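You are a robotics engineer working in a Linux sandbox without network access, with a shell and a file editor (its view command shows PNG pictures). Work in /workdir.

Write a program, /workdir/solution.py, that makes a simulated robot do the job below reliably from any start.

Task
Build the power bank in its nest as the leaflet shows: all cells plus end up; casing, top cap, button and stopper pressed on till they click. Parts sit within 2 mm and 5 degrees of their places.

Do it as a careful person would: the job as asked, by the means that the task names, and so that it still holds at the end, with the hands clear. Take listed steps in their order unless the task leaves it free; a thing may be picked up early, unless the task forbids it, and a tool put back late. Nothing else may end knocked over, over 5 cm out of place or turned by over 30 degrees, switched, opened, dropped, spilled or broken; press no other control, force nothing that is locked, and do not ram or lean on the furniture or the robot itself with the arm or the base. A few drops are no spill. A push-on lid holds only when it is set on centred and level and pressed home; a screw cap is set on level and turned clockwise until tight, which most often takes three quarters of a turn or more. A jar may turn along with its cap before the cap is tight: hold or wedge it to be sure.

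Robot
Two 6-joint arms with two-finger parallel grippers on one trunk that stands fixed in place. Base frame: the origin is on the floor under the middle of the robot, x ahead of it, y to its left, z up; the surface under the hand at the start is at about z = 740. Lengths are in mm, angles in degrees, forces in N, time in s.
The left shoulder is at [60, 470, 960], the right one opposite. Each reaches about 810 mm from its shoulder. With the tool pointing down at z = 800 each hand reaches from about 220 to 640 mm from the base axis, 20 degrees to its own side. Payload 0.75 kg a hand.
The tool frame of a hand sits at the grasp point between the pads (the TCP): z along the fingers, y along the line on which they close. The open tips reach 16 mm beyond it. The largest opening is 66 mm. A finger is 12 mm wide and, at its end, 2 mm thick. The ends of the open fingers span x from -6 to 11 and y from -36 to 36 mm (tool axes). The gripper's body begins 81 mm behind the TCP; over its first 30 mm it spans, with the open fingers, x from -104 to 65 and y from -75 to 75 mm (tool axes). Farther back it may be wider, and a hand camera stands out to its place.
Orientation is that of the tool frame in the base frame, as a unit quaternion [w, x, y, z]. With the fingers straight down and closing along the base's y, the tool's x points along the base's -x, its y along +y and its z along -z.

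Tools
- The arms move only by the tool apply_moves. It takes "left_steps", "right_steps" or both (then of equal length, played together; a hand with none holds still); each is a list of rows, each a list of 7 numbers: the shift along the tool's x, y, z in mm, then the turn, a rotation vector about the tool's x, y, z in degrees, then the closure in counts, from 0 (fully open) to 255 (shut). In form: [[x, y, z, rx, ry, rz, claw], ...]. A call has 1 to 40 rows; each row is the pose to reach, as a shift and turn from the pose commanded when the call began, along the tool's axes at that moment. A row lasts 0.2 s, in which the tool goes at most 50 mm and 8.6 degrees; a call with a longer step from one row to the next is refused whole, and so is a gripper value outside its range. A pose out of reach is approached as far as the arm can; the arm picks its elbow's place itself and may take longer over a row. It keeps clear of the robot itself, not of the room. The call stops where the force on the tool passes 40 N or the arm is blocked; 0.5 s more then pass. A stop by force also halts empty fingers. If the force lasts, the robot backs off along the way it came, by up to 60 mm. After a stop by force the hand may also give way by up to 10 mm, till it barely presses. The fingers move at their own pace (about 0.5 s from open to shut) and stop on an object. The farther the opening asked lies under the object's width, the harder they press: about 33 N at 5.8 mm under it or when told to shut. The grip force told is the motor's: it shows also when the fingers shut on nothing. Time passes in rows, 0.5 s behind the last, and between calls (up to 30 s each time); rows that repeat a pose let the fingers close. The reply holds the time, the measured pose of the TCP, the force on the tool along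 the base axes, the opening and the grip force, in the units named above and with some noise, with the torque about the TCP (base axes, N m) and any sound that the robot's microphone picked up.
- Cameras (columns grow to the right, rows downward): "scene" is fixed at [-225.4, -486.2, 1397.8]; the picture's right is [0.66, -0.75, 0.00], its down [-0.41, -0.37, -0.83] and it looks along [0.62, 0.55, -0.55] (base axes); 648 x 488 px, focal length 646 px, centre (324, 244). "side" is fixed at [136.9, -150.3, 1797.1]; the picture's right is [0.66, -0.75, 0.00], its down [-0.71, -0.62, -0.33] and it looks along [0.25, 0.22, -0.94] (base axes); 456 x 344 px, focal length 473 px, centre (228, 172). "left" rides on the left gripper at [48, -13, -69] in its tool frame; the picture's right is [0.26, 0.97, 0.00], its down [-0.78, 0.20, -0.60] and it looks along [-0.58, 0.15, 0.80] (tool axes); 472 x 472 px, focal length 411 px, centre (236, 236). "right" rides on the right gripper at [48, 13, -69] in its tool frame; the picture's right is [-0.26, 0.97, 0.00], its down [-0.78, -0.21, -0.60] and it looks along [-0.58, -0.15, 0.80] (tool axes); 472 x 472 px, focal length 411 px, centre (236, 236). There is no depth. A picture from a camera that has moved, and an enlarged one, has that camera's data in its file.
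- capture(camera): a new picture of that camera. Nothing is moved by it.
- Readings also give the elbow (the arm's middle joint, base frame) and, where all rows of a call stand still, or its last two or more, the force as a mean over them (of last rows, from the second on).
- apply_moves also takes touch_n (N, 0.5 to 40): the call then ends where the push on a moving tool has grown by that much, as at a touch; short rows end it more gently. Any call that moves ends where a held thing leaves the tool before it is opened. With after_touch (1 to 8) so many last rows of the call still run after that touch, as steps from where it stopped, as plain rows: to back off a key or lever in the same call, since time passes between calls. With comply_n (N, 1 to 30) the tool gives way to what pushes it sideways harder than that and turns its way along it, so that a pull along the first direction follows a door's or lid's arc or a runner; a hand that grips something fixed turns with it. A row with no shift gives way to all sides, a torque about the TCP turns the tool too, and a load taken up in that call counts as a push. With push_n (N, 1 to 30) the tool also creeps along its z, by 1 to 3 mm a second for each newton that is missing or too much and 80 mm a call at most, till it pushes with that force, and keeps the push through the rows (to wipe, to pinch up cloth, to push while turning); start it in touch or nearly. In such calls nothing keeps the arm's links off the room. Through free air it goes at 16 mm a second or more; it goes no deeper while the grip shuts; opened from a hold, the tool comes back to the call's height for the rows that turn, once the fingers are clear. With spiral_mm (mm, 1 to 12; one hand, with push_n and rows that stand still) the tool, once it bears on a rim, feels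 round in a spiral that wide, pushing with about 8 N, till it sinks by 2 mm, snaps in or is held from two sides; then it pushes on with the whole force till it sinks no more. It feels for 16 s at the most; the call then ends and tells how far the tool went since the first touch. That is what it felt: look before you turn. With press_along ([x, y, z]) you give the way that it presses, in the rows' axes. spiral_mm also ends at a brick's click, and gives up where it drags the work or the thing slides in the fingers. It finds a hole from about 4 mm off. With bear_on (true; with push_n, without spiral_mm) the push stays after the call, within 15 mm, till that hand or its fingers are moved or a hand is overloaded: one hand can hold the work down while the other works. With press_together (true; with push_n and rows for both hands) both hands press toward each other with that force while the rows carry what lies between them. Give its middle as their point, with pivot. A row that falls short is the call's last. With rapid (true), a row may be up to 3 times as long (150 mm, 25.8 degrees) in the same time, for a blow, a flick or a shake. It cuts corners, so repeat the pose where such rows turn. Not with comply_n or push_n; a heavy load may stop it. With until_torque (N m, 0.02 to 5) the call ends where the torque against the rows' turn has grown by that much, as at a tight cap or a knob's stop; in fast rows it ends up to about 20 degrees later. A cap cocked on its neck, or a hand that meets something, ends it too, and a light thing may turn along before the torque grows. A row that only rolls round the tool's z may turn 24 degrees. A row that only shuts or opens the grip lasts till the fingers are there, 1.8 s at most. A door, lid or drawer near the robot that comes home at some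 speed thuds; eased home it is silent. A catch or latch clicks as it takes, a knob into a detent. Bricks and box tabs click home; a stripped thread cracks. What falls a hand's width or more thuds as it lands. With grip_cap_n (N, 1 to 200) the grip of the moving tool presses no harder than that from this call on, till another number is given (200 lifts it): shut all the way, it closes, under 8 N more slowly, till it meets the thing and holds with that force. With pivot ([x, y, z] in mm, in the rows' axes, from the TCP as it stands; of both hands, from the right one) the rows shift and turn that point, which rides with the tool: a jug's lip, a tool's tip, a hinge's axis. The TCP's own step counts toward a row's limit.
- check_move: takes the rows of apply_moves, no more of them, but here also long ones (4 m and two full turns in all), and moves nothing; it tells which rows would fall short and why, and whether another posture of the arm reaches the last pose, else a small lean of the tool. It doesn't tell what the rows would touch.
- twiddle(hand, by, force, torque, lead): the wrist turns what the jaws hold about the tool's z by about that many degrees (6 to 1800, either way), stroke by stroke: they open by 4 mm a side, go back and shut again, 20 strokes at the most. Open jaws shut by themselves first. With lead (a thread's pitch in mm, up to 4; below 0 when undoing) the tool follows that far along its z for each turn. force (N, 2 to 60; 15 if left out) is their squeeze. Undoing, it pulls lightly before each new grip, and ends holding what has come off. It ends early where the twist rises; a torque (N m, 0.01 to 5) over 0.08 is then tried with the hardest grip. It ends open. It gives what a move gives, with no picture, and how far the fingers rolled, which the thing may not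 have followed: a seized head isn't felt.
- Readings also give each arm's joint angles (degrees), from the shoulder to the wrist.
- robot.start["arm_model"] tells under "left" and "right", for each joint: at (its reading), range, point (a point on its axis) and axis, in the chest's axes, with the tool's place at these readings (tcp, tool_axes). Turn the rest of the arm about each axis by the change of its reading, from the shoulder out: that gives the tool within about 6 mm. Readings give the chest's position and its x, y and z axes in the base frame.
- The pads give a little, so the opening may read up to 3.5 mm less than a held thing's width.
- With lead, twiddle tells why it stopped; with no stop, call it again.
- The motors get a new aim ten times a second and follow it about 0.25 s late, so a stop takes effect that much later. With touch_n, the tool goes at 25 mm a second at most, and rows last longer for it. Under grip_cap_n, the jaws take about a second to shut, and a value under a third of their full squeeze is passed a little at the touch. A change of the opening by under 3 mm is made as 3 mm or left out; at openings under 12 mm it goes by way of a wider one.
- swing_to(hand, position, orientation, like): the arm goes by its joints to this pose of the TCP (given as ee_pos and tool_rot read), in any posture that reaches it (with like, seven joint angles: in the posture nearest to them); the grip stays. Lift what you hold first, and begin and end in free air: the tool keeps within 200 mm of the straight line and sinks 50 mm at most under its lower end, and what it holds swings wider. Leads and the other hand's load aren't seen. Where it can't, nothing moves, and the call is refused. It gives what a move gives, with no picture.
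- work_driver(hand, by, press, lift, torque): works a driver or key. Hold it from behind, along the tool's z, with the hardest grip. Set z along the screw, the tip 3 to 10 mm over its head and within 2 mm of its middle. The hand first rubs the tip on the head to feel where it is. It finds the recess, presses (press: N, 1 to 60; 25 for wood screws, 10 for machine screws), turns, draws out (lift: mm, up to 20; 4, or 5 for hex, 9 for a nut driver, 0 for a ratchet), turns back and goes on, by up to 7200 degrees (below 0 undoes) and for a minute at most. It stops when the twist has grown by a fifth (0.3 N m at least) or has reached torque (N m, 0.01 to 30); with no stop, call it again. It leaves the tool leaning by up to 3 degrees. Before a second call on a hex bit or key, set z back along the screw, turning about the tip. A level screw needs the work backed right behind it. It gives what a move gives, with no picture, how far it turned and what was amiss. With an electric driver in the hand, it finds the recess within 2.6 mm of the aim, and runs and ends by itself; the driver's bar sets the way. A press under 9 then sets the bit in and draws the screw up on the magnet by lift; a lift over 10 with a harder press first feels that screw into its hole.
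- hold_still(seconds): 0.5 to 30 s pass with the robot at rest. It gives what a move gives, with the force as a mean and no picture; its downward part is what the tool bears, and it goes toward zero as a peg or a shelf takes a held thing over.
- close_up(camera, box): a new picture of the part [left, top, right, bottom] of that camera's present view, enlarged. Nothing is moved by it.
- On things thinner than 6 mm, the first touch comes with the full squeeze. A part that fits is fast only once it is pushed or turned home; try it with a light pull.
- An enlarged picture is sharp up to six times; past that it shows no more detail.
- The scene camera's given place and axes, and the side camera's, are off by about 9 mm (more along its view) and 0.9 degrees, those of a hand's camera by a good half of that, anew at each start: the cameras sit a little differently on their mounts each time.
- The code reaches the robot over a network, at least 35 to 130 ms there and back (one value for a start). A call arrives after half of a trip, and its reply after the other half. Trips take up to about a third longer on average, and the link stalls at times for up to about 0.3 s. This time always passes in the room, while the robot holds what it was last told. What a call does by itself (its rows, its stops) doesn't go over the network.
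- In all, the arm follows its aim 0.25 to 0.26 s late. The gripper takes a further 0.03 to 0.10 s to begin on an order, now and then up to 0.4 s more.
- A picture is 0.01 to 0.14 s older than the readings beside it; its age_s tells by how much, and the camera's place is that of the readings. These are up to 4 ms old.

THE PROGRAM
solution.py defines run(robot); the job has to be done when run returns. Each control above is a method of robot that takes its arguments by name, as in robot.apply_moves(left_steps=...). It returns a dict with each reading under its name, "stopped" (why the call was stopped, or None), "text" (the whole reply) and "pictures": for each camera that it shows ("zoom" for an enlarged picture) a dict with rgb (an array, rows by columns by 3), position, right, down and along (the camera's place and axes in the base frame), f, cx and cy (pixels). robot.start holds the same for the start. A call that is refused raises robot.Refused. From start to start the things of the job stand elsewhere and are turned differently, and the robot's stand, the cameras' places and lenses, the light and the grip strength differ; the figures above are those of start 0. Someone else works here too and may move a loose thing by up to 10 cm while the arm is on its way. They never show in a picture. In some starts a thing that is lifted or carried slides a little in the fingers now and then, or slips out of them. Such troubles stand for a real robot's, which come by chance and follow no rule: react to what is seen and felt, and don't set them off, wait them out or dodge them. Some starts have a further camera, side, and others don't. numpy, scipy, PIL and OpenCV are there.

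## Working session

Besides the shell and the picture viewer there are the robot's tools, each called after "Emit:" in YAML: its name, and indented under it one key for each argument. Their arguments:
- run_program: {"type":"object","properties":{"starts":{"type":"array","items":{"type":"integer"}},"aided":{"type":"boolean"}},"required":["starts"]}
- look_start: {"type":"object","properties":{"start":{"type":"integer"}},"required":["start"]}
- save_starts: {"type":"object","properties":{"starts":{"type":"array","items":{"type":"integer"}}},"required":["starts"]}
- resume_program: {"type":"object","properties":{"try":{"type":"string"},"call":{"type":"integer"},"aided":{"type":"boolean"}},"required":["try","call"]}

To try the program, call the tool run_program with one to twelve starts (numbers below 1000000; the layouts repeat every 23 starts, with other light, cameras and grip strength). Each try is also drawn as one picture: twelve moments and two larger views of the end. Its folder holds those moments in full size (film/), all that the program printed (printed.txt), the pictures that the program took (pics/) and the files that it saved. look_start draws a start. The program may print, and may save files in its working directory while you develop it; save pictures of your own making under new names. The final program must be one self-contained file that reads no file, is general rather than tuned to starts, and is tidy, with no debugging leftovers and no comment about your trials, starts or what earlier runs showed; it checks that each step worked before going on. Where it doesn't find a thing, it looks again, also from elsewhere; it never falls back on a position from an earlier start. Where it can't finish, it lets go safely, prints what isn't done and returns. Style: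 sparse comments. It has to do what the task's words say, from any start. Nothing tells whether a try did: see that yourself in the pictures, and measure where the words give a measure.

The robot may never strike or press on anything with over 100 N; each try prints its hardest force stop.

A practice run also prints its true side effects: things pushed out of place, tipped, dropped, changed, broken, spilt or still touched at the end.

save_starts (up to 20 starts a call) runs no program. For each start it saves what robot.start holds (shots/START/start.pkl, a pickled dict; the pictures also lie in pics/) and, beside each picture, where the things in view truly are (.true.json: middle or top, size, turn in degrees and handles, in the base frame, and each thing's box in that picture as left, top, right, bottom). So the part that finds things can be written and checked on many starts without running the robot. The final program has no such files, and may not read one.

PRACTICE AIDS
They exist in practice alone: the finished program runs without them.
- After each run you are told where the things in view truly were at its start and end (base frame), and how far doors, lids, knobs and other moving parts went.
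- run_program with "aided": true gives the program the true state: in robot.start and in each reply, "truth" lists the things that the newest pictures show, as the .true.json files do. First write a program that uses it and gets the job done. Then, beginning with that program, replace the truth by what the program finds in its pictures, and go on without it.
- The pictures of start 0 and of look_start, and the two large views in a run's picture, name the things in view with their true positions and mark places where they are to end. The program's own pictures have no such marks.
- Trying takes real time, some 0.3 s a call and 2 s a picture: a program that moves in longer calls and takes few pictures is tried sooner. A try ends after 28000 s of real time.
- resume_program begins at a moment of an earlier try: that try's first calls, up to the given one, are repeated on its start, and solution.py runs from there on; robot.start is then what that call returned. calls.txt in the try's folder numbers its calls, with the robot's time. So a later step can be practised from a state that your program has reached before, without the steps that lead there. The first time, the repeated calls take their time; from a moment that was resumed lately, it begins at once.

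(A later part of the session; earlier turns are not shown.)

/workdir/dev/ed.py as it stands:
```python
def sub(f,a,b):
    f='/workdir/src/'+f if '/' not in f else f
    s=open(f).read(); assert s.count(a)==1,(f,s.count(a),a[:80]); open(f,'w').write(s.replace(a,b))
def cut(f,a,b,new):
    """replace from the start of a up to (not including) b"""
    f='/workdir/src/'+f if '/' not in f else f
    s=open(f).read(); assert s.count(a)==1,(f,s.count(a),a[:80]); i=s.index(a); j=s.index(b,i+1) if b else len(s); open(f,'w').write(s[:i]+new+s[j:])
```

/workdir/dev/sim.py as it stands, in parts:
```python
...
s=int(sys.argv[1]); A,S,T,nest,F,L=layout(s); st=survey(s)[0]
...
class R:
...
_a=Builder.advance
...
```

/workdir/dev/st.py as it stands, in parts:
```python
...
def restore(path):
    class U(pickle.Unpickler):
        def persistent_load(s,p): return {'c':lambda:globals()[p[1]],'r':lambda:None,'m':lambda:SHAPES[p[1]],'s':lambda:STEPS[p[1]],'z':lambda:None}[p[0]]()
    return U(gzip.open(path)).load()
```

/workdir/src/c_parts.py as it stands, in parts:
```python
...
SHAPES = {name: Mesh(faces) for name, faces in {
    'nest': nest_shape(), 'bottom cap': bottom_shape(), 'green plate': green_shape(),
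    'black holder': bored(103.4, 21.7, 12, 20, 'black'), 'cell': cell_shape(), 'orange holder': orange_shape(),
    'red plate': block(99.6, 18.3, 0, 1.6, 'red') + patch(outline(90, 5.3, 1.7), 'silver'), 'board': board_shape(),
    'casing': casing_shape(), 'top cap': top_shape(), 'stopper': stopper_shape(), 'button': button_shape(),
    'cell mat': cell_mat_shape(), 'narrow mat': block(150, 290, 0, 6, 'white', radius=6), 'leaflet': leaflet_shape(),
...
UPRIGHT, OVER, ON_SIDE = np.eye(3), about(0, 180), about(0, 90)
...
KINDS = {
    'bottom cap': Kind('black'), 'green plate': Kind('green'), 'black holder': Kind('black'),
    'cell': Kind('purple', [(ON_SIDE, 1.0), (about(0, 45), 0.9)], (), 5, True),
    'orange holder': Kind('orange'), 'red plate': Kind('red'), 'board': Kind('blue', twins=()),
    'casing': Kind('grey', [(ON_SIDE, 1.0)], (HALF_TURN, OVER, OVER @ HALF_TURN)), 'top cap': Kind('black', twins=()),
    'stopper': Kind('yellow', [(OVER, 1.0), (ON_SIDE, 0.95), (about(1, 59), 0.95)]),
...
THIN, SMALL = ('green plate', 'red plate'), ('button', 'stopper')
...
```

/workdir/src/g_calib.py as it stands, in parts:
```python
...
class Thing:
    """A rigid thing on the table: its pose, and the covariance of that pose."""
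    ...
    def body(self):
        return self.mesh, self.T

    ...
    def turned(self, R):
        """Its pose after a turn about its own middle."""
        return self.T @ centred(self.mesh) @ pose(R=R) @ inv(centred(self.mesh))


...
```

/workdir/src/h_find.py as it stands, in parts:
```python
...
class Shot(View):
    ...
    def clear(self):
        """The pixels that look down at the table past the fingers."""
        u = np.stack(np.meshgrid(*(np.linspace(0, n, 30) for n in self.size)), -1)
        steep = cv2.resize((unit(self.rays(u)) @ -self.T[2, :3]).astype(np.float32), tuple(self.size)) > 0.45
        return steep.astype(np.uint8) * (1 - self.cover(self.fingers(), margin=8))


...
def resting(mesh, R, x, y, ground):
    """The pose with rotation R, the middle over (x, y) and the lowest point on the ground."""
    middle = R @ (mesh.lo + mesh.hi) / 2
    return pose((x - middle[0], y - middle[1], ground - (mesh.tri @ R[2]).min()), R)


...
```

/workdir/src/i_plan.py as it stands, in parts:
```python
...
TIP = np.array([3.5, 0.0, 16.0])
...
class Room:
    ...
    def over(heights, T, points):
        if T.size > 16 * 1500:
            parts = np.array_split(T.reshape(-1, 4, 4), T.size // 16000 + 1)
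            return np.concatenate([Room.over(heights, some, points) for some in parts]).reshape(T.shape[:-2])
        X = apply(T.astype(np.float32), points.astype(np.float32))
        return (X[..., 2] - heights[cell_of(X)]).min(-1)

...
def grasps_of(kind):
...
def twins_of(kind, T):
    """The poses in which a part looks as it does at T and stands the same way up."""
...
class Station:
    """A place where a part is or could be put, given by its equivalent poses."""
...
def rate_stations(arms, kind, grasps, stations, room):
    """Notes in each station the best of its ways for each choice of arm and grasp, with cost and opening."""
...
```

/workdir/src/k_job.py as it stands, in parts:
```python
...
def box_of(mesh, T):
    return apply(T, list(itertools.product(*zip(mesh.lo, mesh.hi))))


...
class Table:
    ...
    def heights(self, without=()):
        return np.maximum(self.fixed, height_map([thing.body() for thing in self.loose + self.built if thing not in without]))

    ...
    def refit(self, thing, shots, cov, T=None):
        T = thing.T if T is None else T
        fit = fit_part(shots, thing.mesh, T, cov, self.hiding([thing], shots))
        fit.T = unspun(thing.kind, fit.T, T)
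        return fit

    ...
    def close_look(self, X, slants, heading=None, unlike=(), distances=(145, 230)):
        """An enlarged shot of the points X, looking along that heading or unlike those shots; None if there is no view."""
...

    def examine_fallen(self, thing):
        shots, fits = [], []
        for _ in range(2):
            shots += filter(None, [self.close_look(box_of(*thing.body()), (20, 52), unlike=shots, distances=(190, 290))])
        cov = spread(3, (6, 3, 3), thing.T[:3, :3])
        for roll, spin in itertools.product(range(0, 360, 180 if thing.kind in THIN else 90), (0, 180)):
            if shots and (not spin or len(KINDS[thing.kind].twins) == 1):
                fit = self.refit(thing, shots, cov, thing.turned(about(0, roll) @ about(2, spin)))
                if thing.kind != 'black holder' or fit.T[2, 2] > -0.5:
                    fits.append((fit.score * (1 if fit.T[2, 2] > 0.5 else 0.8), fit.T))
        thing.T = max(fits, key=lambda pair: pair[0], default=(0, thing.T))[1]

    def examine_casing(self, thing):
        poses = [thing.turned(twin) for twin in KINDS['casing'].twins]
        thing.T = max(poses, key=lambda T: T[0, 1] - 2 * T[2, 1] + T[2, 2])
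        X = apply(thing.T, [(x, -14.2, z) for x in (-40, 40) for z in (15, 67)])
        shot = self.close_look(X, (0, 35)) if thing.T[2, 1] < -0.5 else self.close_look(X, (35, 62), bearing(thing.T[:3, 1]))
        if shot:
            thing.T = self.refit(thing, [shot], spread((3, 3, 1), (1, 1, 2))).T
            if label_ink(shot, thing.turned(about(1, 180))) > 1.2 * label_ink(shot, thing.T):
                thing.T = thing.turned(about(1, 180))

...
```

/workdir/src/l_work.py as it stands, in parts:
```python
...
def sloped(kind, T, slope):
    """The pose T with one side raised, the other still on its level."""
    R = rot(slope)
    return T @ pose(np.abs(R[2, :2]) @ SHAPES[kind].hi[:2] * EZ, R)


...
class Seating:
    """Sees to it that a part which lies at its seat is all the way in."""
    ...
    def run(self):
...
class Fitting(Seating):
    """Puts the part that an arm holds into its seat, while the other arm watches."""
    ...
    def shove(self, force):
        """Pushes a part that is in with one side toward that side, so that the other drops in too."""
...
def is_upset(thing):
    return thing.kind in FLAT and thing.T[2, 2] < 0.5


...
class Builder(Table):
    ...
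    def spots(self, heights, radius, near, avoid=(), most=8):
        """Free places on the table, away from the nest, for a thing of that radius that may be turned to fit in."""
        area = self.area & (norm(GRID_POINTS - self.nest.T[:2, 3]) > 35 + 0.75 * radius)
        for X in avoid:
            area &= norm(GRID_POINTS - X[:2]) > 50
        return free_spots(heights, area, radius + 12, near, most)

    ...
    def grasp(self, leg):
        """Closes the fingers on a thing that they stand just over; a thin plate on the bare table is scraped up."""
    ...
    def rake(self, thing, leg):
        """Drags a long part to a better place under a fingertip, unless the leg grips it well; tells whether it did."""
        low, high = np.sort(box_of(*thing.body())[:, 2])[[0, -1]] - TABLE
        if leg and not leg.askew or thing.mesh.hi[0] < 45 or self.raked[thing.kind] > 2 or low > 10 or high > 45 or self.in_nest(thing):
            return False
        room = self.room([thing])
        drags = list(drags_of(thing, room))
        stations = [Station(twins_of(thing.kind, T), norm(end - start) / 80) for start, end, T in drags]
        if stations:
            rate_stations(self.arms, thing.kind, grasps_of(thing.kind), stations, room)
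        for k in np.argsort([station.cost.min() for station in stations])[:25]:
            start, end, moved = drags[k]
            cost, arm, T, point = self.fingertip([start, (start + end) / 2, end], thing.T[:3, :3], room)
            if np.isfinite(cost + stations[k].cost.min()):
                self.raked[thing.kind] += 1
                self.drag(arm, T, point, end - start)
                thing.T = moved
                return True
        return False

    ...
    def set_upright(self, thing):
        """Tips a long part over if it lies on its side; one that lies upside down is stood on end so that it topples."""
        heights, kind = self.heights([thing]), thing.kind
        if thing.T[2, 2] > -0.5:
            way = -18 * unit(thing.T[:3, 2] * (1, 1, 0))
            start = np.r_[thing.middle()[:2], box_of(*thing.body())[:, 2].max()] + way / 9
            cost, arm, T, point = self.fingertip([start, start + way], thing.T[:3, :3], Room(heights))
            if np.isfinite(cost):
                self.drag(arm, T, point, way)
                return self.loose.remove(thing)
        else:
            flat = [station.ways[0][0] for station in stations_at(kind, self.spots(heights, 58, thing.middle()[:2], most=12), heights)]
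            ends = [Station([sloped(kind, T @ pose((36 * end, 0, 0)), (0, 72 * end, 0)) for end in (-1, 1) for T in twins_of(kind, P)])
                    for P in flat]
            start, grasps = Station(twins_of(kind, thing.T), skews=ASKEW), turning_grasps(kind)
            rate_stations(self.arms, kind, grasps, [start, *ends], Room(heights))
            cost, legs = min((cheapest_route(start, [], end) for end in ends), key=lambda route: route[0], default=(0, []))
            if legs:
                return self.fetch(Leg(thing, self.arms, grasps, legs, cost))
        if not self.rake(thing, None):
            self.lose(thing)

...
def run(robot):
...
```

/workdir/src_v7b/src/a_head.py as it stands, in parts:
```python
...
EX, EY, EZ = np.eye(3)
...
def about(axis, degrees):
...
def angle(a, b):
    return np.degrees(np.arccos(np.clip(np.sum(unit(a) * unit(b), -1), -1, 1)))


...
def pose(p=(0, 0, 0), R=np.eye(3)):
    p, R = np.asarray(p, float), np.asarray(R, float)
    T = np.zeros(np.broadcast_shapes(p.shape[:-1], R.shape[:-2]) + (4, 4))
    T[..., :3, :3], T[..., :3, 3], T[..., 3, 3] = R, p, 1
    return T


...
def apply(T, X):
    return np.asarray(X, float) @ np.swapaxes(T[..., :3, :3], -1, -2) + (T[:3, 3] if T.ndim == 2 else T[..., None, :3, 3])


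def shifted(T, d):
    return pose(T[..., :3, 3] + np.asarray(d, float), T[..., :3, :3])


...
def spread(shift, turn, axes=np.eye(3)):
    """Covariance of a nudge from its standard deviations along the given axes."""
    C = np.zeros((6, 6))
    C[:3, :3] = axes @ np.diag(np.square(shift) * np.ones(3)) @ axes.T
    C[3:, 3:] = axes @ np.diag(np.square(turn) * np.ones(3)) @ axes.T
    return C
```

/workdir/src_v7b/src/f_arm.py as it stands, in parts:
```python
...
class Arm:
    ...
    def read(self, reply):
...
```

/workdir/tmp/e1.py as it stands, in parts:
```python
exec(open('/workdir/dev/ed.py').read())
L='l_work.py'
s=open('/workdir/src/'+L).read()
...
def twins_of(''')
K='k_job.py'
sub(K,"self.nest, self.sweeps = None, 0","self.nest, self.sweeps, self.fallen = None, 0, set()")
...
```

```bash
cd /workdir; python3 - <<'EOF'
exec(open('/workdir/dev/ed.py').read())
cut('k_job.py','    def examine_fallen(self','    def examine_casing(','''    def examine_fallen(self, thing):
        shots, fits, room = [], [], self.room([thing])
        for _ in range(2):
            shots += filter(None, [self.close_look(box_of(*thing.body()), (20, 52), unlike=shots, distances=(190, 290))])
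        for roll, spin in itertools.product(range(0, 360, 180 if thing.kind in THIN else 90), (0, 180)):
            T = thing.turned(about(0, roll) @ about(2, spin))
            if shots and (not spin or len(KINDS[thing.kind].twins) == 1) and (thing.kind != 'black holder' or T[2, 2] > -0.5):
                T = shifted(T, -np.clip(room.over(room.tight, T, thing.mesh.skin), -5, 9) * EZ)
                fit = self.refit(thing, shots, spread((3, 3, 2), (6, 3, 3), thing.T[:3, :3]), T)
                fits.append((fit.score * (1 if fit.T[2, 2] > 0.5 else 0.77), fit.T))
        thing.T = max(fits, key=lambda pair: pair[0], default=(0, thing.T))[1]

''')
EOF
cat > dev/t_upset.py <<'EOF'
exec(open('/workdir/dev/st.py').read())
j=restore('/workdir/runs/037_start87/st/0458.pkl'); j.fallen=set(); j.vain_sights=[]
t=next(t for t in j.loose if t.kind=='orange holder'); rng=np.random.default_rng(int(sys.argv[1]))
def fetch(l):
    Tg=l.start@l.hold; Te=l.end@l.grasp.T
    print('  leg',l.arm.name,'cost %.1f'%l.cost,'askew',l.askew,'at',apply(l.grasp.T,TIP).round(1),'tool z',Tg[:3,2],Te[:3,2],'end',l.end[:3,3].round(),'tilt %.0f'%angle(l.end[:3,2],EZ),'low %.1f'%box_of(l.thing.mesh,l.end)[:,2].min(),l.opening,l.release)
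j.fetch=fetch; j.drag=lambda a,T,p,w:print('  drag',a.name,w.round())
j.lose=lambda t:print('  LOSE')
for k in range(7):
    kind=['orange holder','top cap','bottom cap','board','red plate'][k%5]
    j.loose=[x for x in j.loose if x is not t]; j.raked.clear()
    X=j.spots(j.heights(),60,(rng.uniform(330,560),rng.uniform(-300,300)),most=1)[0]; yaw=rng.uniform(0,360)
    t=Thing(kind,resting(SHAPES[kind],about(2,yaw)@(OVER if k!=5 else ON_SIDE),*X)); j.loose.append(t)
    t0=time.time(); print(kind,X,'yaw %.0f'%(yaw%180)); j.set_upright(t); print('  %.1fs'%(time.time()-t0))
EOF
export OMP_NUM_THREADS=1; (timeout 250 python3 dev/t_upset.py 1 > tmp/a.txt 2>&1 & timeout 250 python3 dev/t_upset.py 2 > tmp/b.txt 2>&1; wait); cat tmp/a.txt tmp/b.txt | cut -c1-200 | tail -50
```

```text
orange holder [474. 242. 746.] yaw 52
  leg left cost 3.7 askew False at [24.   0.  10.9] tool z [ 0.44  0.56 -0.71] [-0.86  0.23 -0.45] end [277. 371. 789.] tilt 72 low 740.0 35.7 35.7
  0.6s
top cap [ 576. -100.  740.] yaw 152
  LOSE
  0.3s
bottom cap [336. -40. 740.] yaw 18
  leg right cost 8.2 askew False at [24.   0.   6.5] tool z [ 0.7   0.37 -0.62] [-0.41  0.72 -0.56] end [ 360. -243.  798.] tilt 72 low 746.0 47.6 42.6
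  0.3s
board [336.  80. 740.] yaw 14
  leg left cost 5.0 askew False at [-24.    0.    6.9] tool z [-0.65 -0.28 -0.71] [-0.86  0.23 -0.45] end [277. 365. 787.] tilt 72 low 740.0 37.3 32.3
  0.3s
red plate [384.  86. 740.] yaw 109
  leg left cost 6.0 askew False at [-24.    0.   -2.4] tool z [ 0.23 -0.67 -0.71] [-0.89  0.   -0.45] end [276. 356. 787.] tilt 72 low 740.0 32.3 32.3
  0.3s
orange holder [ 384. -220.  746.] yaw 145
  drag right [-10. -15.  -0.]
  0.0s
top cap [336. -40. 740.] yaw 90
  leg left cost 4.8 askew False at [-24.    0.    5.9] tool z [ 0.   -0.71 -0.71] [ 0.23  0.86 -0.45] end [357. 229. 799.] tilt 72 low 746.0 43.0 43.0
  0.3s
orange holder [336. -40. 740.] yaw 113
  leg right cost 4.9 askew False at [-24.    0.   10.9] tool z [-0.28  0.65 -0.71] [-0.   -0.89 -0.45] end [ 378. -310.  795.] tilt 72 low 746.0 35.7 35.7
  0.8s
top cap [354.  62. 740.] yaw 82
  leg left cost 5.4 askew False at [-24.    0.    5.9] tool z [-0.09 -0.7  -0.71] [-0.86  0.23 -0.45] end [277. 365. 793.] tilt 72 low 740.0 43.0 43.0
  0.3s
bottom cap [ 378. -274.  746.] yaw 99
  leg right cost 3.6 askew False at [-24.    0.    6.9] tool z [ 0.11 -0.7  -0.71] [-0.86 -0.23 -0.45] end [ 277. -385.  792.] tilt 72 low 740.0 42.6 42.6
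  0.3s
board [378.  80. 740.] yaw 54
  leg left cost 4.2 askew False at [24.   0.   6.9] tool z [-0.42 -0.57 -0.71] [-0.86  0.23 -0.45] end [277. 365. 787.] tilt 72 low 740.0 32.3 32.3
  0.3s
red plate [384.  86. 740.] yaw 152
  leg left cost 5.4 askew False at [-24.    0.   -2.4] tool z [ 0.63 -0.33 -0.71] [-0.89  0.   -0.45] end [276. 356. 787.] tilt 72 low 740.0 32.3 32.3
  0.3s
orange holder [474. 242. 746.] yaw 66
  drag left [16. -7. -0.]
  0.0s
top cap [ 390. -172.  746.] yaw 125
  leg right cost 3.7 askew False at [24.   0.   5.9] tool z [ 0.4  -0.58 -0.71] [-0.86 -0.23 -0.45] end [ 277. -385.  793.] tilt 72 low 740.0 43.0 43.0
  0.3s
```

```bash
cd /workdir; python3 - <<'EOF'
exec(open('/workdir/dev/ed.py').read())
L='l_work.py'
sub(L,'''            ends = [Station([sloped(kind, T @ pose((36 * end, 0, 0)), (0, 72 * end, 0)) for end in (-1, 1) for T in twins_of(kind, P)])
                    for P in flat]
''','''            ends = [Station([sloped(kind, T @ pose((36 * end, 0, 0)), (0, 72 * end, 0)) for end in (-1, 1) for T in twins_of(kind, P)],
                            max(380 - P[0, 3], 0) / 40) for P in flat]
''')
sub(L,"rate_stations(self.arms, thing.kind, grasps_of(thing.kind), stations, room)","rate_stations(self.arms, thing.kind, (turning_grasps if is_upset(thing) else grasps_of)(thing.kind), stations, room)")
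EOF
export OMP_NUM_THREADS=1; (timeout 250 python3 dev/t_upset.py 1 > tmp/a.txt 2>&1 & 
cat > dev/t_seat.py <<'EOF'
exec(open('/workdir/dev/sim.py').read().split("r=R(); t=")[0])
n=[0]; _c=Seating.complete
def comp(s):
    if isinstance(s,Fitting) and s.thing.kind!='casing' and n[0]%3==0:
        n[0]+=1; out.append('forced'); s.job.forced=True; raise KeyError
    n[0]+=1; _c(s)
Seating.complete=comp
def adv2(j):
    try: _a(j)
    except KeyError: pass
    except Exception: traceback.print_exc(); raise KeyboardInterrupt
Builder.advance=adv2
_w=Seating.work
def w(s): out.append('SEATING'); _w(s)
Seating.work=w
_t=Fitting.try_gate
def tg(s,a):
    r=_t(s,a)
    if s.gate.rub: s.shove(3)
    return r
Fitting.try_gate=tg
run(R()); print(out)
EOF
timeout 250 python3 dev/t_seat.py 4 > tmp/b.txt 2>&1; wait); cat tmp/a.txt tmp/b.txt | cut -c1-700 | tail -40; dev/b.sh
```

```text
orange holder [474. 242. 746.] yaw 52
  leg left cost 3.9 askew False at [-24.    0.   10.9] tool z [ 0.44  0.56 -0.71] [-0.    0.89 -0.45] end [438. 314. 795.] tilt 72 low 746.0 35.7 35.7
  0.6s
top cap [ 576. -100.  740.] yaw 152
  LOSE
  0.2s
bottom cap [336. -40. 740.] yaw 18
  leg right cost 8.3 askew False at [24.   0.   6.5] tool z [ 0.7   0.37 -0.62] [-0.41  0.72 -0.56] end [ 360. -243.  798.] tilt 72 low 746.0 47.6 42.6
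  0.3s
board [336.  80. 740.] yaw 14
  leg left cost 5.4 askew False at [-24.    0.    6.9] tool z [-0.65 -0.28 -0.71] [ 0.45  0.77 -0.45] end [492. 267. 793.] tilt 72 low 746.0 37.3 32.3
  0.3s
red plate [384.  86. 740.] yaw 109
  leg left cost 6.3 askew False at [-24.    0.   -2.4] tool z [ 0.23 -0.67 -0.71] [ 0.45  0.77 -0.45] end [492. 267. 793.] tilt 72 low 746.0 32.3 32.3
  0.3s
orange holder [ 384. -220.  746.] yaw 145
  drag right [-10. -15.  -0.]
  0.0s
top cap [336. -40. 740.] yaw 90
  leg left cost 5.0 askew False at [-24.    0.    5.9] tool z [ 0.   -0.71 -0.71] [ 0.45  0.77 -0.45] end [492. 267. 799.] tilt 72 low 746.0 43.0 43.0
  0.3s
['butnL*(7)', 'botpL(3)', 'forced', 'SEATING', 'greeL(3)', 'blarL(3)', 'forced', 'SEATING', 'cellL(3)', 'cellL(3)', 'forced', 'SEATING', 'cellR(3)', 'cellR(4)', 'forced', 'SEATING', 'cellR(4)', 'orarL(3)', 'forced', 'SEATING', 'redeR(4)', 'boadR(4)', 'forced', 'SEATING', 'casgL*(7)', 'casgL(3)', 'toppR(4)', 'forced', 'SEATING', 'butnL(3)', 'storR*(7)', 'storL(3)', 'forced', 'SEATING']
3140 solution.py
```

Emit:
run_program:
  starts: [92,93,94,96,97,98,99,102,103,105,106,87]
  aided: true

```text
start 92: the program ran to its end; ended at 1443 s after 1024 calls; force stops 0; side effects: none; picture: runs/038_start92/film.png
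truly, at the start (base frame, mm): bottom cap middle [312.0, 188.0, 745.0], turned 135.0 degrees; green contact plate middle [348.0, 373.0, 754.0], turned -95.0 degrees; black cell holder middle [489.0, 134.0, 746.0], turned -93.0 degrees; round cell middle [357.0, 89.0, 772.0], turned -38.0 degrees; round cell middle [359.0, 39.0, 772.0], turned 143.0 degrees; round cell middle [610.0, -209.0, 772.0], turned 160.0 degrees; round cell middle [578.0, -189.0, 749.0], turned 90.0 degrees; round cell middle [458.0, -224.0, 778.0], turned -61.0 degrees; orange cell holder middle [300.0, 420.0, 754.0], turned -107.0 degrees; red contact plate middle [458.0, -145.0, 754.0], turned -90.0 degrees; control board middle [402.0, -145.0, 758.0], turned -90.0 degrees; outer casing middle [576.0, 405.0, 759.0], turned 47.0 degrees; top cap middle [478.0, -329.0, 745.0], turned 23.0 degrees; power button middle [342.0, -45.0, 752.0], turned 80.0 degrees; dust stopper middle [390.0, -272.0, 746.0], turned -174.0 degrees; cell mat middle [400.0, -145.0, 750.0], turned -90.0 degrees
truly, at the end (base frame, mm): bottom cap middle [440.0, 75.0, 755.0], turned 90.0 degrees; green contact plate middle [440.0, 75.0, 755.0], turned 90.0 degrees; black cell holder middle [440.0, 75.0, 761.0], turned -90.0 degrees; round cell middle [439.0, 116.0, 789.0], turned -11.0 degrees; round cell middle [440.0, 96.0, 789.0], turned 145.0 degrees; round cell middle [440.0, 55.0, 789.0], turned -120.0 degrees; round cell middle [440.0, 35.0, 789.0], turned 169.0 degrees; round cell middle [440.0, 76.0, 789.0], turned -157.0 degrees; orange cell holder middle [440.0, 75.0, 819.0], turned -90.0 degrees; red contact plate middle [440.0, 75.0, 823.0], turned -90.0 degrees; control board middle [440.0,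 75.0, 829.0], turned -90.0 degrees; outer casing middle [440.0, 75.0, 795.0], turned -90.0 degrees; top cap middle [440.0, 75.0, 836.0], turned -90.0 degrees; power button middle [440.0, 43.0, 843.0], turned 99.0 degrees; dust stopper middle [440.0, 103.0, 843.0], turned 90.0 degrees; flat battery pack middle [315.0, -460.0, 756.0], turned -90.0 degrees

start 93: the program ran to its end; ended at 1023 s after 762 calls; force stops 0; side effects: none; picture: runs/038_start93/film.png
truly, at the start (base frame, mm): bottom cap middle [421.0, 68.0, 749.0], turned -130.0 degrees; green contact plate middle [382.0, 387.0, 754.0], turned -109.0 degrees; black cell holder middle [548.0, 175.0, 746.0], turned 156.0 degrees; round cell middle [324.0, 196.0, 772.0], turned -10.0 degrees; round cell middle [551.0, -116.0, 778.0], turned -89.0 degrees; round cell middle [641.0, -199.0, 772.0], turned -81.0 degrees; round cell middle [553.0, -196.0, 778.0], turned -89.0 degrees; round cell middle [479.0, -233.0, 778.0], turned 64.0 degrees; orange cell holder middle [520.0, 284.0, 754.0], turned -32.0 degrees; red contact plate middle [488.0, -158.0, 754.0], turned -89.0 degrees; control board middle [432.0, -159.0, 758.0], turned -89.0 degrees; outer casing middle [564.0, 416.0, 759.0], turned 164.0 degrees; top cap middle [474.0, -19.0, 745.0], turned -4.0 degrees; power button middle [332.0, 77.0, 746.0], turned -132.0 degrees; dust stopper middle [498.0, 58.0, 756.0], turned -125.0 degrees; cell mat middle [430.0, -159.0, 750.0], turned -89.0 degrees
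truly, at the end (base frame, mm): bottom cap middle [490.0, 76.0, 755.0], turned -90.0 degrees; green contact plate middle [490.0, 76.0, 755.0], turned -90.0 degrees; black cell holder middle [490.0, 76.0, 761.0], turned 90.0 degrees; round cell middle [490.0, 116.0, 789.0], turned -144.0 degrees; round cell middle [490.0, 35.0, 789.0], turned -74.0 degrees; round cell middle [490.0, 55.0, 789.0], turned -51.0 degrees; round cell middle [490.0, 76.0, 789.0], turned -96.0 degrees; round cell middle [490.0, 96.0, 789.0], turned 20.0 degrees; orange cell holder middle [490.0, 75.0, 819.0], turned 90.0 degrees; red contact plate middle [490.0, 76.0, 823.0], turned -91.0 degrees; control board middle [490.0, 75.0, 829.0], turned -90.0 degrees; outer casing middle [490.0, 76.0, 795.0], turned -90.0 degrees; top cap middle [490.0, 76.0, 836.0], turned -90.0 degrees; power button middle [490.0, 44.0, 843.0], turned 137.0 degrees; dust stopper middle [490.0, 104.0, 843.0], turned 90.0 degrees; flat battery pack middle [365.0, -460.0, 756.0], turned -90.0 degrees

start 94: the program ran to its end; ended at 1043 s after 732 calls; force stops 0; side effects: none; picture: runs/038_start94/film.png
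truly, at the start (base frame, mm): bottom cap middle [306.0, 341.0, 751.0], turned -91.0 degrees; green contact plate middle [363.0, 340.0, 754.0], turned -91.0 degrees; black cell holder middle [334.0, 163.0, 746.0], turned 147.0 degrees; round cell middle [584.0, 62.0, 772.0], turned 164.0 degrees; round cell middle [543.0, -112.0, 778.0], turned -146.0 degrees; round cell middle [550.0, -150.0, 778.0], turned 144.0 degrees; round cell middle [487.0, -235.0, 778.0], turned -95.0 degrees; round cell middle [504.0, -295.0, 772.0], turned -93.0 degrees; orange cell holder middle [517.0, 336.0, 754.0], turned -132.0 degrees; red contact plate middle [508.0, -145.0, 754.0], turned -90.0 degrees; control board middle [452.0, -145.0, 758.0], turned -90.0 degrees; outer casing middle [516.0, 198.0, 754.0], turned -3.0 degrees; top cap middle [343.0, 69.0, 745.0], turned -3.0 degrees; power button middle [312.0, -206.0, 752.0], turned -48.0 degrees; dust stopper middle [551.0, 104.0, 746.0], turned 86.0 degrees; cell mat middle [450.0, -145.0, 750.0], turned -90.0 degrees
truly, at the end (base frame, mm): bottom cap middle [490.0, 75.0, 755.0], turned 90.0 degrees; green contact plate middle [489.0, 76.0, 755.0], turned -90.0 degrees; black cell holder middle [490.0, 75.0, 761.0], turned -90.0 degrees; round cell middle [489.0, 116.0, 789.0], turned 56.0 degrees; round cell middle [489.0, 55.0, 789.0], turned -73.0 degrees; round cell middle [490.0, 35.0, 789.0], turned 144.0 degrees; round cell middle [489.0, 96.0, 789.0], turned 40.0 degrees; round cell middle [489.0, 75.0, 789.0], turned -139.0 degrees; red contact plate middle [489.0, 75.0, 823.0], turned -90.0 degrees; control board middle [489.0, 75.0, 829.0], turned -90.0 degrees; outer casing middle [490.0, 75.0, 795.0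], turned 90.0 degrees; top cap middle [489.0, 75.0, 836.0], turned -90.0 degrees; power button middle [489.0, 43.0, 843.0], turned 159.0 degrees; dust stopper middle [489.0, 103.0, 843.0], turned 90.0 degrees; flat battery pack middle [365.0, -460.0, 756.0], turned -90.0 degrees; main board middle [365.0, -550.0, 755.0], turned -90.0 degrees

start 96: the program ran to its end; ended at 1118 s after 787 calls; force stops 0; side effects: none; picture: runs/038_start96/film.png
truly, at the start (base frame, mm): bottom cap middle [336.0, 87.0, 745.0], turned -168.0 degrees; green contact plate middle [375.0, 369.0, 754.0], turned -98.0 degrees; black cell holder middle [442.0, 425.0, 752.0], turned 105.0 degrees; round cell middle [409.0, -7.0, 772.0], turned 137.0 degrees; round cell middle [341.0, -91.0, 778.0], turned -52.0 degrees; round cell middle [381.0, -149.0, 778.0], turned 52.0 degrees; round cell middle [684.0, -182.0, 772.0], turned -124.0 degrees; round cell middle [323.0, -279.0, 749.0], turned 174.0 degrees; orange cell holder middle [425.0, 193.0, 748.0], turned -92.0 degrees; red contact plate middle [489.0, -160.0, 754.0], turned -95.0 degrees; control board middle [433.0, -154.0, 758.0], turned -95.0 degrees; outer casing middle [549.0, 416.0, 760.0], turned -82.0 degrees; top cap middle [449.0, -294.0, 749.0], turned 98.0 degrees; power button middle [553.0, 45.0, 746.0], turned 89.0 degrees; dust stopper middle [614.0, -306.0, 746.0], turned 161.0 degrees; cell mat middle [431.0, -154.0, 750.0], turned -95.0 degrees
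truly, at the end (base frame, mm): bottom cap middle [490.0, 75.0, 755.0], turned -90.0 degrees; green contact plate middle [489.0, 76.0, 755.0], turned 90.0 degrees; black cell holder middle [490.0, 76.0, 761.0], turned -90.0 degrees; round cell middle [490.0, 116.0, 789.0], turned -161.0 degrees; round cell middle [490.0, 96.0, 789.0], turned -49.0 degrees; round cell middle [490.0, 75.0, 789.0], turned -159.0 degrees; round cell middle [490.0, 55.0, 789.0], turned -79.0 degrees; round cell middle [490.0, 35.0, 789.0], turned -25.0 degrees; orange cell holder middle [490.0, 75.0, 819.0], turned 90.0 degrees; red contact plate middle [490.0, 75.0, 823.0], turned -90.0 degrees; control board middle [490.0, 75.0, 829.0], turned -90.0 degrees; outer casing middle [490.0, 75.0, 795.0], turned -90.0 degrees; top cap middle [490.0, 75.0, 836.0], turned -90.0 degrees; power button middle [490.0, 43.0, 843.0], turned 96.0 degrees; dust stopper middle [490.0, 103.0, 843.0], turned -90.0 degrees; flat battery pack middle [365.0, -460.0, 756.0], turned -90.0 degrees

start 97: the program ran to its end; ended at 1019 s after 716 calls; force stops 0; side effects: none; picture: runs/038_start97/film.png
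truly, at the start (base frame, mm): bottom cap middle [404.0, 218.0, 745.0], turned -2.0 degrees; green contact plate middle [379.0, 350.0, 754.0], turned -96.0 degrees; black cell holder middle [364.0, 69.0, 746.0], turned -74.0 degrees; round cell middle [584.0, 18.0, 772.0], turned -91.0 degrees; round cell middle [552.0, -129.0, 778.0], turned -93.0 degrees; round cell middle [550.0, -169.0, 778.0], turned -93.0 degrees; round cell middle [619.0, -179.0, 772.0], turned -35.0 degrees; round cell middle [338.0, -239.0, 778.0], turned 150.0 degrees; orange cell holder middle [541.0, 163.0, 751.0], turned 4.0 degrees; red contact plate middle [486.0, -166.0, 754.0], turned -93.0 degrees; control board middle [430.0, -163.0, 758.0], turned -93.0 degrees; outer casing middle [609.0, 363.0, 759.0], turned -34.0 degrees; top cap middle [374.0, -65.0, 751.0], turned 159.0 degrees; power button middle [496.0, -49.0, 746.0], turned -8.0 degrees; dust stopper middle [485.0, 73.0, 756.0], turned 91.0 degrees; cell mat middle [428.0, -163.0, 750.0], turned -93.0 degrees
truly, at the end (base frame, mm): bottom cap middle [490.0, 75.0, 755.0], turned 90.0 degrees; green contact plate middle [490.0, 75.0, 755.0], turned 90.0 degrees; black cell holder middle [490.0, 75.0, 761.0], turned -90.0 degrees; round cell middle [490.0, 116.0, 789.0], turned -168.0 degrees; round cell middle [490.0, 34.0, 789.0], turned -78.0 degrees; round cell middle [490.0, 75.0, 789.0], turned -107.0 degrees; round cell middle [490.0, 55.0, 789.0], turned -8.0 degrees; round cell middle [490.0, 96.0, 789.0], turned 44.0 degrees; orange cell holder middle [490.0, 75.0, 819.0], turned -90.0 degrees; red contact plate middle [491.0, 75.0, 823.0], turned -90.0 degrees; control board middle [490.0, 75.0, 829.0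], turned -90.0 degrees; outer casing middle [490.0, 75.0, 795.0], turned -90.0 degrees; top cap middle [490.0, 75.0, 836.0], turned -90.0 degrees; power button middle [490.0, 43.0, 843.0], turned 6.0 degrees; dust stopper middle [490.0, 103.0, 843.0], turned -89.0 degrees; flat battery pack middle [365.0, -460.0, 756.0], turned -90.0 degrees

start 98: the program ran to its end; ended at 1242 s after 904 calls; force stops 0; side effects: none; picture: runs/038_start98/film.png
truly, at the start (base frame, mm): bottom cap middle [391.0, 209.0, 749.0], turned -15.0 degrees; green contact plate middle [405.0, 303.0, 754.0], turned -90.0 degrees; black cell holder middle [460.0, 303.0, 752.0], turned -90.0 degrees; round cell middle [486.0, 193.0, 772.0], turned 124.0 degrees; round cell middle [472.0, 126.0, 772.0], turned -38.0 degrees; round cell middle [640.0, -38.0, 772.0], turned 83.0 degrees; round cell middle [519.0, -126.0, 778.0], turned 145.0 degrees; round cell middle [513.0, -306.0, 778.0], turned -142.0 degrees; orange cell holder middle [568.0, 242.0, 754.0], turned -72.0 degrees; red contact plate middle [543.0, -209.0, 754.0], turned -93.0 degrees; control board middle [487.0, -207.0, 758.0], turned -93.0 degrees; outer casing middle [411.0, 396.0, 759.0], turned 12.0 degrees; top cap middle [482.0, 25.0, 748.0], turned -113.0 degrees; power button middle [569.0, -282.0, 752.0], turned 98.0 degrees; dust stopper middle [568.0, 113.0, 745.0], turned 177.0 degrees; narrow parts mat middle [466.0, 303.0, 746.0], turned -90.0 degrees
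truly, at the end (base frame, mm): bottom cap middle [540.0, 25.0, 755.0], turned 90.0 degrees; green contact plate middle [539.0, 25.0, 755.0], turned 90.0 degrees; black cell holder middle [540.0, 25.0, 761.0], turned -90.0 degrees; round cell middle [540.0, 66.0, 789.0], turned 77.0 degrees; round cell middle [539.0, 45.0, 789.0], turned -160.0 degrees; round cell middle [539.0, -16.0, 789.0], turned 110.0 degrees; round cell middle [539.0, 25.0, 789.0], turned -110.0 degrees; round cell middle [539.0, 5.0, 789.0], turned 7.0 degrees; orange cell holder middle [539.0, 25.0, 819.0], turned -90.0 degrees; red contact plate middle [539.0, 25.0, 823.0], turned -90.0 degrees; control board middle [539.0, 25.0, 829.0], turned -90.0 degrees; outer casing middle [540.0, 25.0, 795.0], turned 90.0 degrees; top cap middle [539.0, 25.0, 838.0], turned -90.0 degrees; power button middle [539.0, -7.0, 844.0], turned -130.0 degrees; dust stopper middle [540.0, 53.0, 844.0], turned 89.0 degrees; flat battery pack middle [415.0, -510.0, 756.0], turned -90.0 degrees

start 99: the program ran to its end; ended at 1081 s after 752 calls; force stops 0; side effects: none; picture: runs/038_start99/film.png
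truly, at the start (base frame, mm): bottom cap middle [307.0, 217.0, 745.0], turned 97.0 degrees; green contact plate middle [339.0, 365.0, 754.0], turned -90.0 degrees; black cell holder middle [323.0, 77.0, 746.0], turned 23.0 degrees; round cell middle [460.0, 252.0, 772.0], turned 151.0 degrees; round cell middle [570.0, -62.0, 770.0], turned 175.0 degrees; round cell middle [522.0, -95.0, 778.0], turned -90.0 degrees; round cell middle [311.0, -136.0, 778.0], turned 111.0 degrees; round cell middle [605.0, -125.0, 772.0], turned 23.0 degrees; orange cell holder middle [377.0, 244.0, 751.0], turned -78.0 degrees; red contact plate middle [458.0, -95.0, 754.0], turned -90.0 degrees; control board middle [402.0, -95.0, 758.0], turned -90.0 degrees; outer casing middle [525.0, 163.0, 754.0], turned -90.0 degrees; top cap middle [518.0, -277.0, 745.0], turned 34.0 degrees; power button middle [336.0, 19.0, 746.0], turned 112.0 degrees; dust stopper middle [514.0, 35.0, 746.0], turned -82.0 degrees; cell mat middle [400.0, -95.0, 750.0], turned -90.0 degrees
truly, at the end (base frame, mm): bottom cap middle [440.0, 126.0, 755.0], turned 90.0 degrees; green contact plate middle [439.0, 126.0, 755.0], turned -90.0 degrees; black cell holder middle [439.0, 126.0, 761.0], turned -90.0 degrees; round cell middle [440.0, 167.0, 789.0], turned 134.0 degrees; round cell middle [440.0, 85.0, 789.0], turned -138.0 degrees; round cell middle [440.0, 126.0, 789.0], turned -2.0 degrees; round cell middle [440.0, 147.0, 789.0], turned -79.0 degrees; round cell middle [440.0, 106.0, 789.0], turned 86.0 degrees; orange cell holder middle [439.0, 126.0, 819.0], turned 90.0 degrees; red contact plate middle [439.0, 126.0, 823.0], turned -90.0 degrees; control board middle [439.0, 126.0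, 829.0], turned -90.0 degrees; outer casing middle [440.0, 126.0, 795.0], turned 90.0 degrees; top cap middle [439.0, 126.0, 836.0], turned -90.0 degrees; power button middle [439.0, 94.0, 843.0], turned -166.0 degrees; dust stopper middle [439.0, 154.0, 843.0], turned 90.0 degrees; flat battery pack middle [315.0, -410.0, 756.0], turned -90.0 degrees

start 102: the program ran to its end; ended at 1364 s after 962 calls; force stops 0; side effects: none; picture: runs/038_start102/film.png
truly, at the start (base frame, mm): bottom cap middle [366.0, 459.0, 749.0], turned -20.0 degrees; green contact plate middle [383.0, 364.0, 754.0], turned -95.0 degrees; black cell holder middle [556.0, 291.0, 752.0], turned -78.0 degrees; round cell middle [585.0, -20.0, 772.0], turned 80.0 degrees; round cell middle [572.0, -105.0, 778.0], turned -90.0 degrees; round cell middle [334.0, -143.0, 778.0], turned -147.0 degrees; round cell middle [572.0, -185.0, 778.0], turned -90.0 degrees; round cell middle [620.0, -137.0, 772.0], turned -72.0 degrees; orange cell holder middle [354.0, 200.0, 748.0], turned 122.0 degrees; red contact plate middle [508.0, -145.0, 754.0], turned -90.0 degrees; control board middle [452.0, -145.0, 758.0], turned -90.0 degrees; outer casing middle [492.0, 181.0, 758.0], turned -7.0 degrees; top cap middle [371.0, 29.0, 745.0], turned 171.0 degrees; power button middle [410.0, 83.0, 746.0], turned -158.0 degrees; dust stopper middle [554.0, 101.0, 746.0], turned -130.0 degrees; narrow parts mat middle [443.0, 359.0, 746.0], turned -95.0 degrees
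truly, at the end (base frame, mm): bottom cap middle [490.0, 75.0, 755.0], turned 90.0 degrees; green contact plate middle [490.0, 76.0, 755.0], turned 90.0 degrees; black cell holder middle [490.0, 75.0, 761.0], turned 90.0 degrees; round cell middle [490.0, 35.0, 789.0], turned 132.0 degrees; round cell middle [490.0, 75.0, 789.0], turned -88.0 degrees; round cell middle [490.0, 116.0, 789.0], turned -75.0 degrees; round cell middle [490.0, 96.0, 789.0], turned -104.0 degrees; round cell middle [490.0, 55.0, 789.0], turned -52.0 degrees; orange cell holder middle [490.0, 75.0, 819.0], turned -90.0 degrees; red contact plate middle [491.0, 76.0, 823.0], turned -90.0 degrees; control board middle [490.0, 75.0, 829.0], turned -90.0 degrees; outer casing middle [490.0, 75.0, 795.0], turned 90.0 degrees; top cap middle [490.0, 75.0, 836.0], turned -90.0 degrees; power button middle [490.0, 43.0, 843.0], turned -151.0 degrees; dust stopper middle [489.0, 103.0, 843.0], turned 90.0 degrees; flat battery pack middle [365.0, -460.0, 756.0], turned -90.0 degrees

start 103: the program ran to its end; ended at 1072 s after 757 calls; force stops 0; side effects: none; picture: runs/038_start103/film.png
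truly, at the start (base frame, mm): bottom cap middle [495.0, 174.0, 750.0], turned -44.0 degrees; green contact plate middle [366.0, 330.0, 754.0], turned -94.0 degrees; black cell holder middle [317.0, 364.0, 752.0], turned 77.0 degrees; round cell middle [578.0, 88.0, 772.0], turned -162.0 degrees; round cell middle [328.0, -54.0, 778.0], turned 11.0 degrees; round cell middle [547.0, -127.0, 778.0], turned -91.0 degrees; round cell middle [621.0, -165.0, 772.0], turned 15.0 degrees; round cell middle [464.0, -226.0, 778.0], turned 158.0 degrees; orange cell holder middle [500.0, 371.0, 754.0], turned -79.0 degrees; red contact plate middle [483.0, -126.0, 754.0], turned -91.0 degrees; control board middle [427.0, -125.0, 758.0], turned -91.0 degrees; outer casing middle [668.0, 400.0, 754.0], turned -7.0 degrees; top cap middle [368.0, -55.0, 751.0], turned 87.0 degrees; power button middle [483.0, 45.0, 756.0], turned -166.0 degrees; dust stopper middle [284.0, 75.0, 746.0], turned 37.0 degrees; cell mat middle [425.0, -125.0, 750.0], turned -91.0 degrees
truly, at the end (base frame, mm): bottom cap middle [490.0, 75.0, 755.0], turned -90.0 degrees; green contact plate middle [489.0, 76.0, 755.0], turned 90.0 degrees; black cell holder middle [490.0, 76.0, 761.0], turned -90.0 degrees; round cell middle [490.0, 96.0, 789.0], turned 164.0 degrees; round cell middle [490.0, 116.0, 789.0], turned 39.0 degrees; round cell middle [490.0, 35.0, 789.0], turned -29.0 degrees; round cell middle [490.0, 55.0, 789.0], turned 31.0 degrees; round cell middle [490.0, 75.0, 789.0], turned -52.0 degrees; orange cell holder middle [491.0, 76.0, 819.0], turned 90.0 degrees; red contact plate middle [491.0, 75.0, 823.0], turned -90.0 degrees; control board middle [491.0, 75.0, 829.0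], turned -90.0 degrees; outer casing middle [490.0, 75.0, 795.0], turned 90.0 degrees; top cap middle [490.0, 75.0, 836.0], turned -90.0 degrees; power button middle [489.0, 43.0, 843.0], turned -175.0 degrees; dust stopper middle [490.0, 103.0, 843.0], turned 90.0 degrees; flat battery pack middle [365.0, -460.0, 756.0], turned -90.0 degrees

start 105: the program ran to its end; ended at 952 s after 705 calls; force stops 0; side effects: none; picture: runs/038_start105/film.png
truly, at the start (base frame, mm): bottom cap middle [337.0, 148.0, 750.0], turned 111.0 degrees; green contact plate middle [393.0, 234.0, 754.0], turned -90.0 degrees; black cell holder middle [496.0, 219.0, 752.0], turned -46.0 degrees; round cell middle [572.0, -10.0, 772.0], turned -106.0 degrees; round cell middle [422.0, -156.0, 778.0], turned -12.0 degrees; round cell middle [572.0, -245.0, 778.0], turned -90.0 degrees; round cell middle [650.0, -275.0, 772.0], turned 21.0 degrees; round cell middle [530.0, -323.0, 778.0], turned 89.0 degrees; orange cell holder middle [344.0, -23.0, 748.0], turned 161.0 degrees; red contact plate middle [508.0, -245.0, 754.0], turned -90.0 degrees; control board middle [452.0, -245.0, 758.0], turned -90.0 degrees; outer casing middle [576.0, 234.0, 787.0], turned -90.0 degrees; top cap middle [596.0, -414.0, 745.0], turned 46.0 degrees; back cover middle [502.0, -560.0, 750.0], turned -90.0 degrees; flat battery pack middle [365.0, -560.0, 756.0], turned -90.0 degrees; cell mat middle [450.0, -245.0, 750.0], turned -90.0 degrees
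truly, at the end (base frame, mm): bottom cap middle [490.0, -25.0, 755.0], turned -90.0 degrees; green contact plate middle [490.0, -25.0, 755.0], turned 90.0 degrees; black cell holder middle [490.0, -25.0, 761.0], turned -90.0 degrees; round cell middle [490.0, -66.0, 789.0], turned -62.0 degrees; round cell middle [489.0, -5.0, 789.0], turned -102.0 degrees; round cell middle [490.0, -45.0, 789.0], turned -67.0 degrees; round cell middle [489.0, 16.0, 789.0], turned 7.0 degrees; round cell middle [489.0, -25.0, 789.0], turned 15.0 degrees; orange cell holder middle [489.0, -25.0, 819.0], turned -90.0 degrees; red contact plate middle [490.0, -25.0, 823.0], turned 90.0 degrees; control board middle [490.0, -25.0, 829.0], turned -90.0 degrees; outer casing middle [490.0, -25.0, 795.0], turned -90.0 degrees; top cap middle [490.0, -25.0, 836.0], turned -90.0 degrees; power button middle [490.0, -57.0, 843.0], turned 176.0 degrees; dust stopper middle [490.0, 3.0, 843.0], turned 91.0 degrees; flat battery pack middle [365.0, -560.0, 756.0], turned -90.0 degrees

start 106: the program ran to its end; ended at 1298 s after 943 calls; force stops 0; side effects: none; picture: runs/038_start106/film.png
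truly, at the start (base frame, mm): bottom cap middle [333.0, 27.0, 745.0], turned -37.0 degrees; green contact plate middle [362.0, 233.0, 754.0], turned -93.0 degrees; black cell holder middle [417.0, 230.0, 752.0], turned -93.0 degrees; round cell middle [394.0, -46.0, 772.0], turned 110.0 degrees; round cell middle [556.0, -213.0, 778.0], turned -93.0 degrees; round cell middle [608.0, -254.0, 759.0], turned 104.0 degrees; round cell middle [606.0, -337.0, 749.0], turned 94.0 degrees; round cell middle [562.0, -398.0, 772.0], turned 131.0 degrees; orange cell holder middle [478.0, 325.0, 752.0], turned 111.0 degrees; red contact plate middle [491.0, -250.0, 754.0], turned -93.0 degrees; control board middle [435.0, -247.0, 758.0], turned -93.0 degrees; outer casing middle [425.0, 126.0, 758.0], turned 177.0 degrees; top cap middle [326.0, -110.0, 749.0], turned -107.0 degrees; power button middle [572.0, -109.0, 746.0], turned 147.0 degrees; dust stopper middle [514.0, -57.0, 752.0], turned 104.0 degrees; cell mat middle [433.0, -247.0, 750.0], turned -93.0 degrees
truly, at the end (base frame, mm): bottom cap middle [490.0, -25.0, 755.0], turned -90.0 degrees; green contact plate middle [490.0, -25.0, 755.0], turned 90.0 degrees; black cell holder middle [490.0, -25.0, 761.0], turned 90.0 degrees; round cell middle [490.0, 16.0, 789.0], turned 111.0 degrees; round cell middle [490.0, -25.0, 789.0], turned -64.0 degrees; round cell middle [490.0, -46.0, 789.0], turned -126.0 degrees; round cell middle [490.0, -66.0, 789.0], turned 161.0 degrees; round cell middle [490.0, -5.0, 789.0], turned 85.0 degrees; orange cell holder middle [490.0, -25.0, 819.0], turned -89.0 degrees; red contact plate middle [490.0, -25.0, 823.0], turned 91.0 degrees; control board middle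 [490.0, -25.0, 829.0], turned -89.0 degrees; outer casing middle [490.0, -25.0, 795.0], turned -90.0 degrees; top cap middle [490.0, -25.0, 836.0], turned -90.0 degrees; dust stopper middle [387.0, -259.0, 752.0], turned -136.0 degrees; cell mat middle [432.0, -247.0, 750.0], turned -93.0 degrees; narrow parts mat middle [423.0, 230.0, 746.0], turned -93.0 degrees
aborted too many troubles

start 87: the program ran to its end; ended at 978 s after 701 calls; force stops 0; side effects: none; picture: runs/038_start87/film.png
truly, at the start (base frame, mm): bottom cap middle [295.0, 291.0, 749.0], turned -89.0 degrees; green contact plate middle [395.0, 235.0, 754.0], turned -85.0 degrees; black cell holder middle [469.0, 71.0, 746.0], turned 21.0 degrees; round cell middle [341.0, -19.0, 772.0], turned 114.0 degrees; round cell middle [386.0, -141.0, 778.0], turned -4.0 degrees; round cell middle [644.0, -280.0, 772.0], turned 48.0 degrees; round cell middle [538.0, -286.0, 778.0], turned -177.0 degrees; round cell middle [569.0, -389.0, 772.0], turned 156.0 degrees; orange cell holder middle [327.0, 59.0, 748.0], turned -39.0 degrees; red contact plate middle [501.0, -234.0, 754.0], turned -94.0 degrees; control board middle [445.0, -230.0, 758.0], turned -94.0 degrees; outer casing middle [625.0, 295.0, 759.0], turned -31.0 degrees; top cap middle [414.0, -417.0, 745.0], turned 6.0 degrees; power button middle [551.0, -60.0, 746.0], turned 120.0 degrees; dust stopper middle [356.0, -126.0, 752.0], turned 22.0 degrees; cell mat middle [443.0, -230.0, 750.0], turned -94.0 degrees
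truly, at the end (base frame, mm): bottom cap middle [490.0, -25.0, 755.0], turned 90.0 degrees; green contact plate middle [490.0, -26.0, 755.0], turned 90.0 degrees; black cell holder middle [490.0, -26.0, 761.0], turned -90.0 degrees; round cell middle [489.0, 15.0, 789.0], turned 127.0 degrees; round cell middle [489.0, -5.0, 789.0], turned -110.0 degrees; round cell middle [489.0, -67.0, 789.0], turned 84.0 degrees; round cell middle [490.0, -46.0, 789.0], turned -148.0 degrees; round cell middle [489.0, -26.0, 789.0], turned -160.0 degrees; orange cell holder middle [490.0, -26.0, 819.0], turned -90.0 degrees; red contact plate middle [490.0, -26.0, 823.0], turned -90.0 degrees; control board middle [490.0, -26.0, 829.0], turned -90.0 degrees; outer casing middle [490.0, -25.0, 795.0], turned -90.0 degrees; top cap middle [490.0, -25.0, 836.0], turned -90.0 degrees; power button middle [490.0, -57.0, 843.0], turned 101.0 degrees; dust stopper middle [490.0, 3.0, 843.0], turned -90.0 degrees; flat battery pack middle [365.0, -560.0, 756.0], turned -90.0 degrees
```

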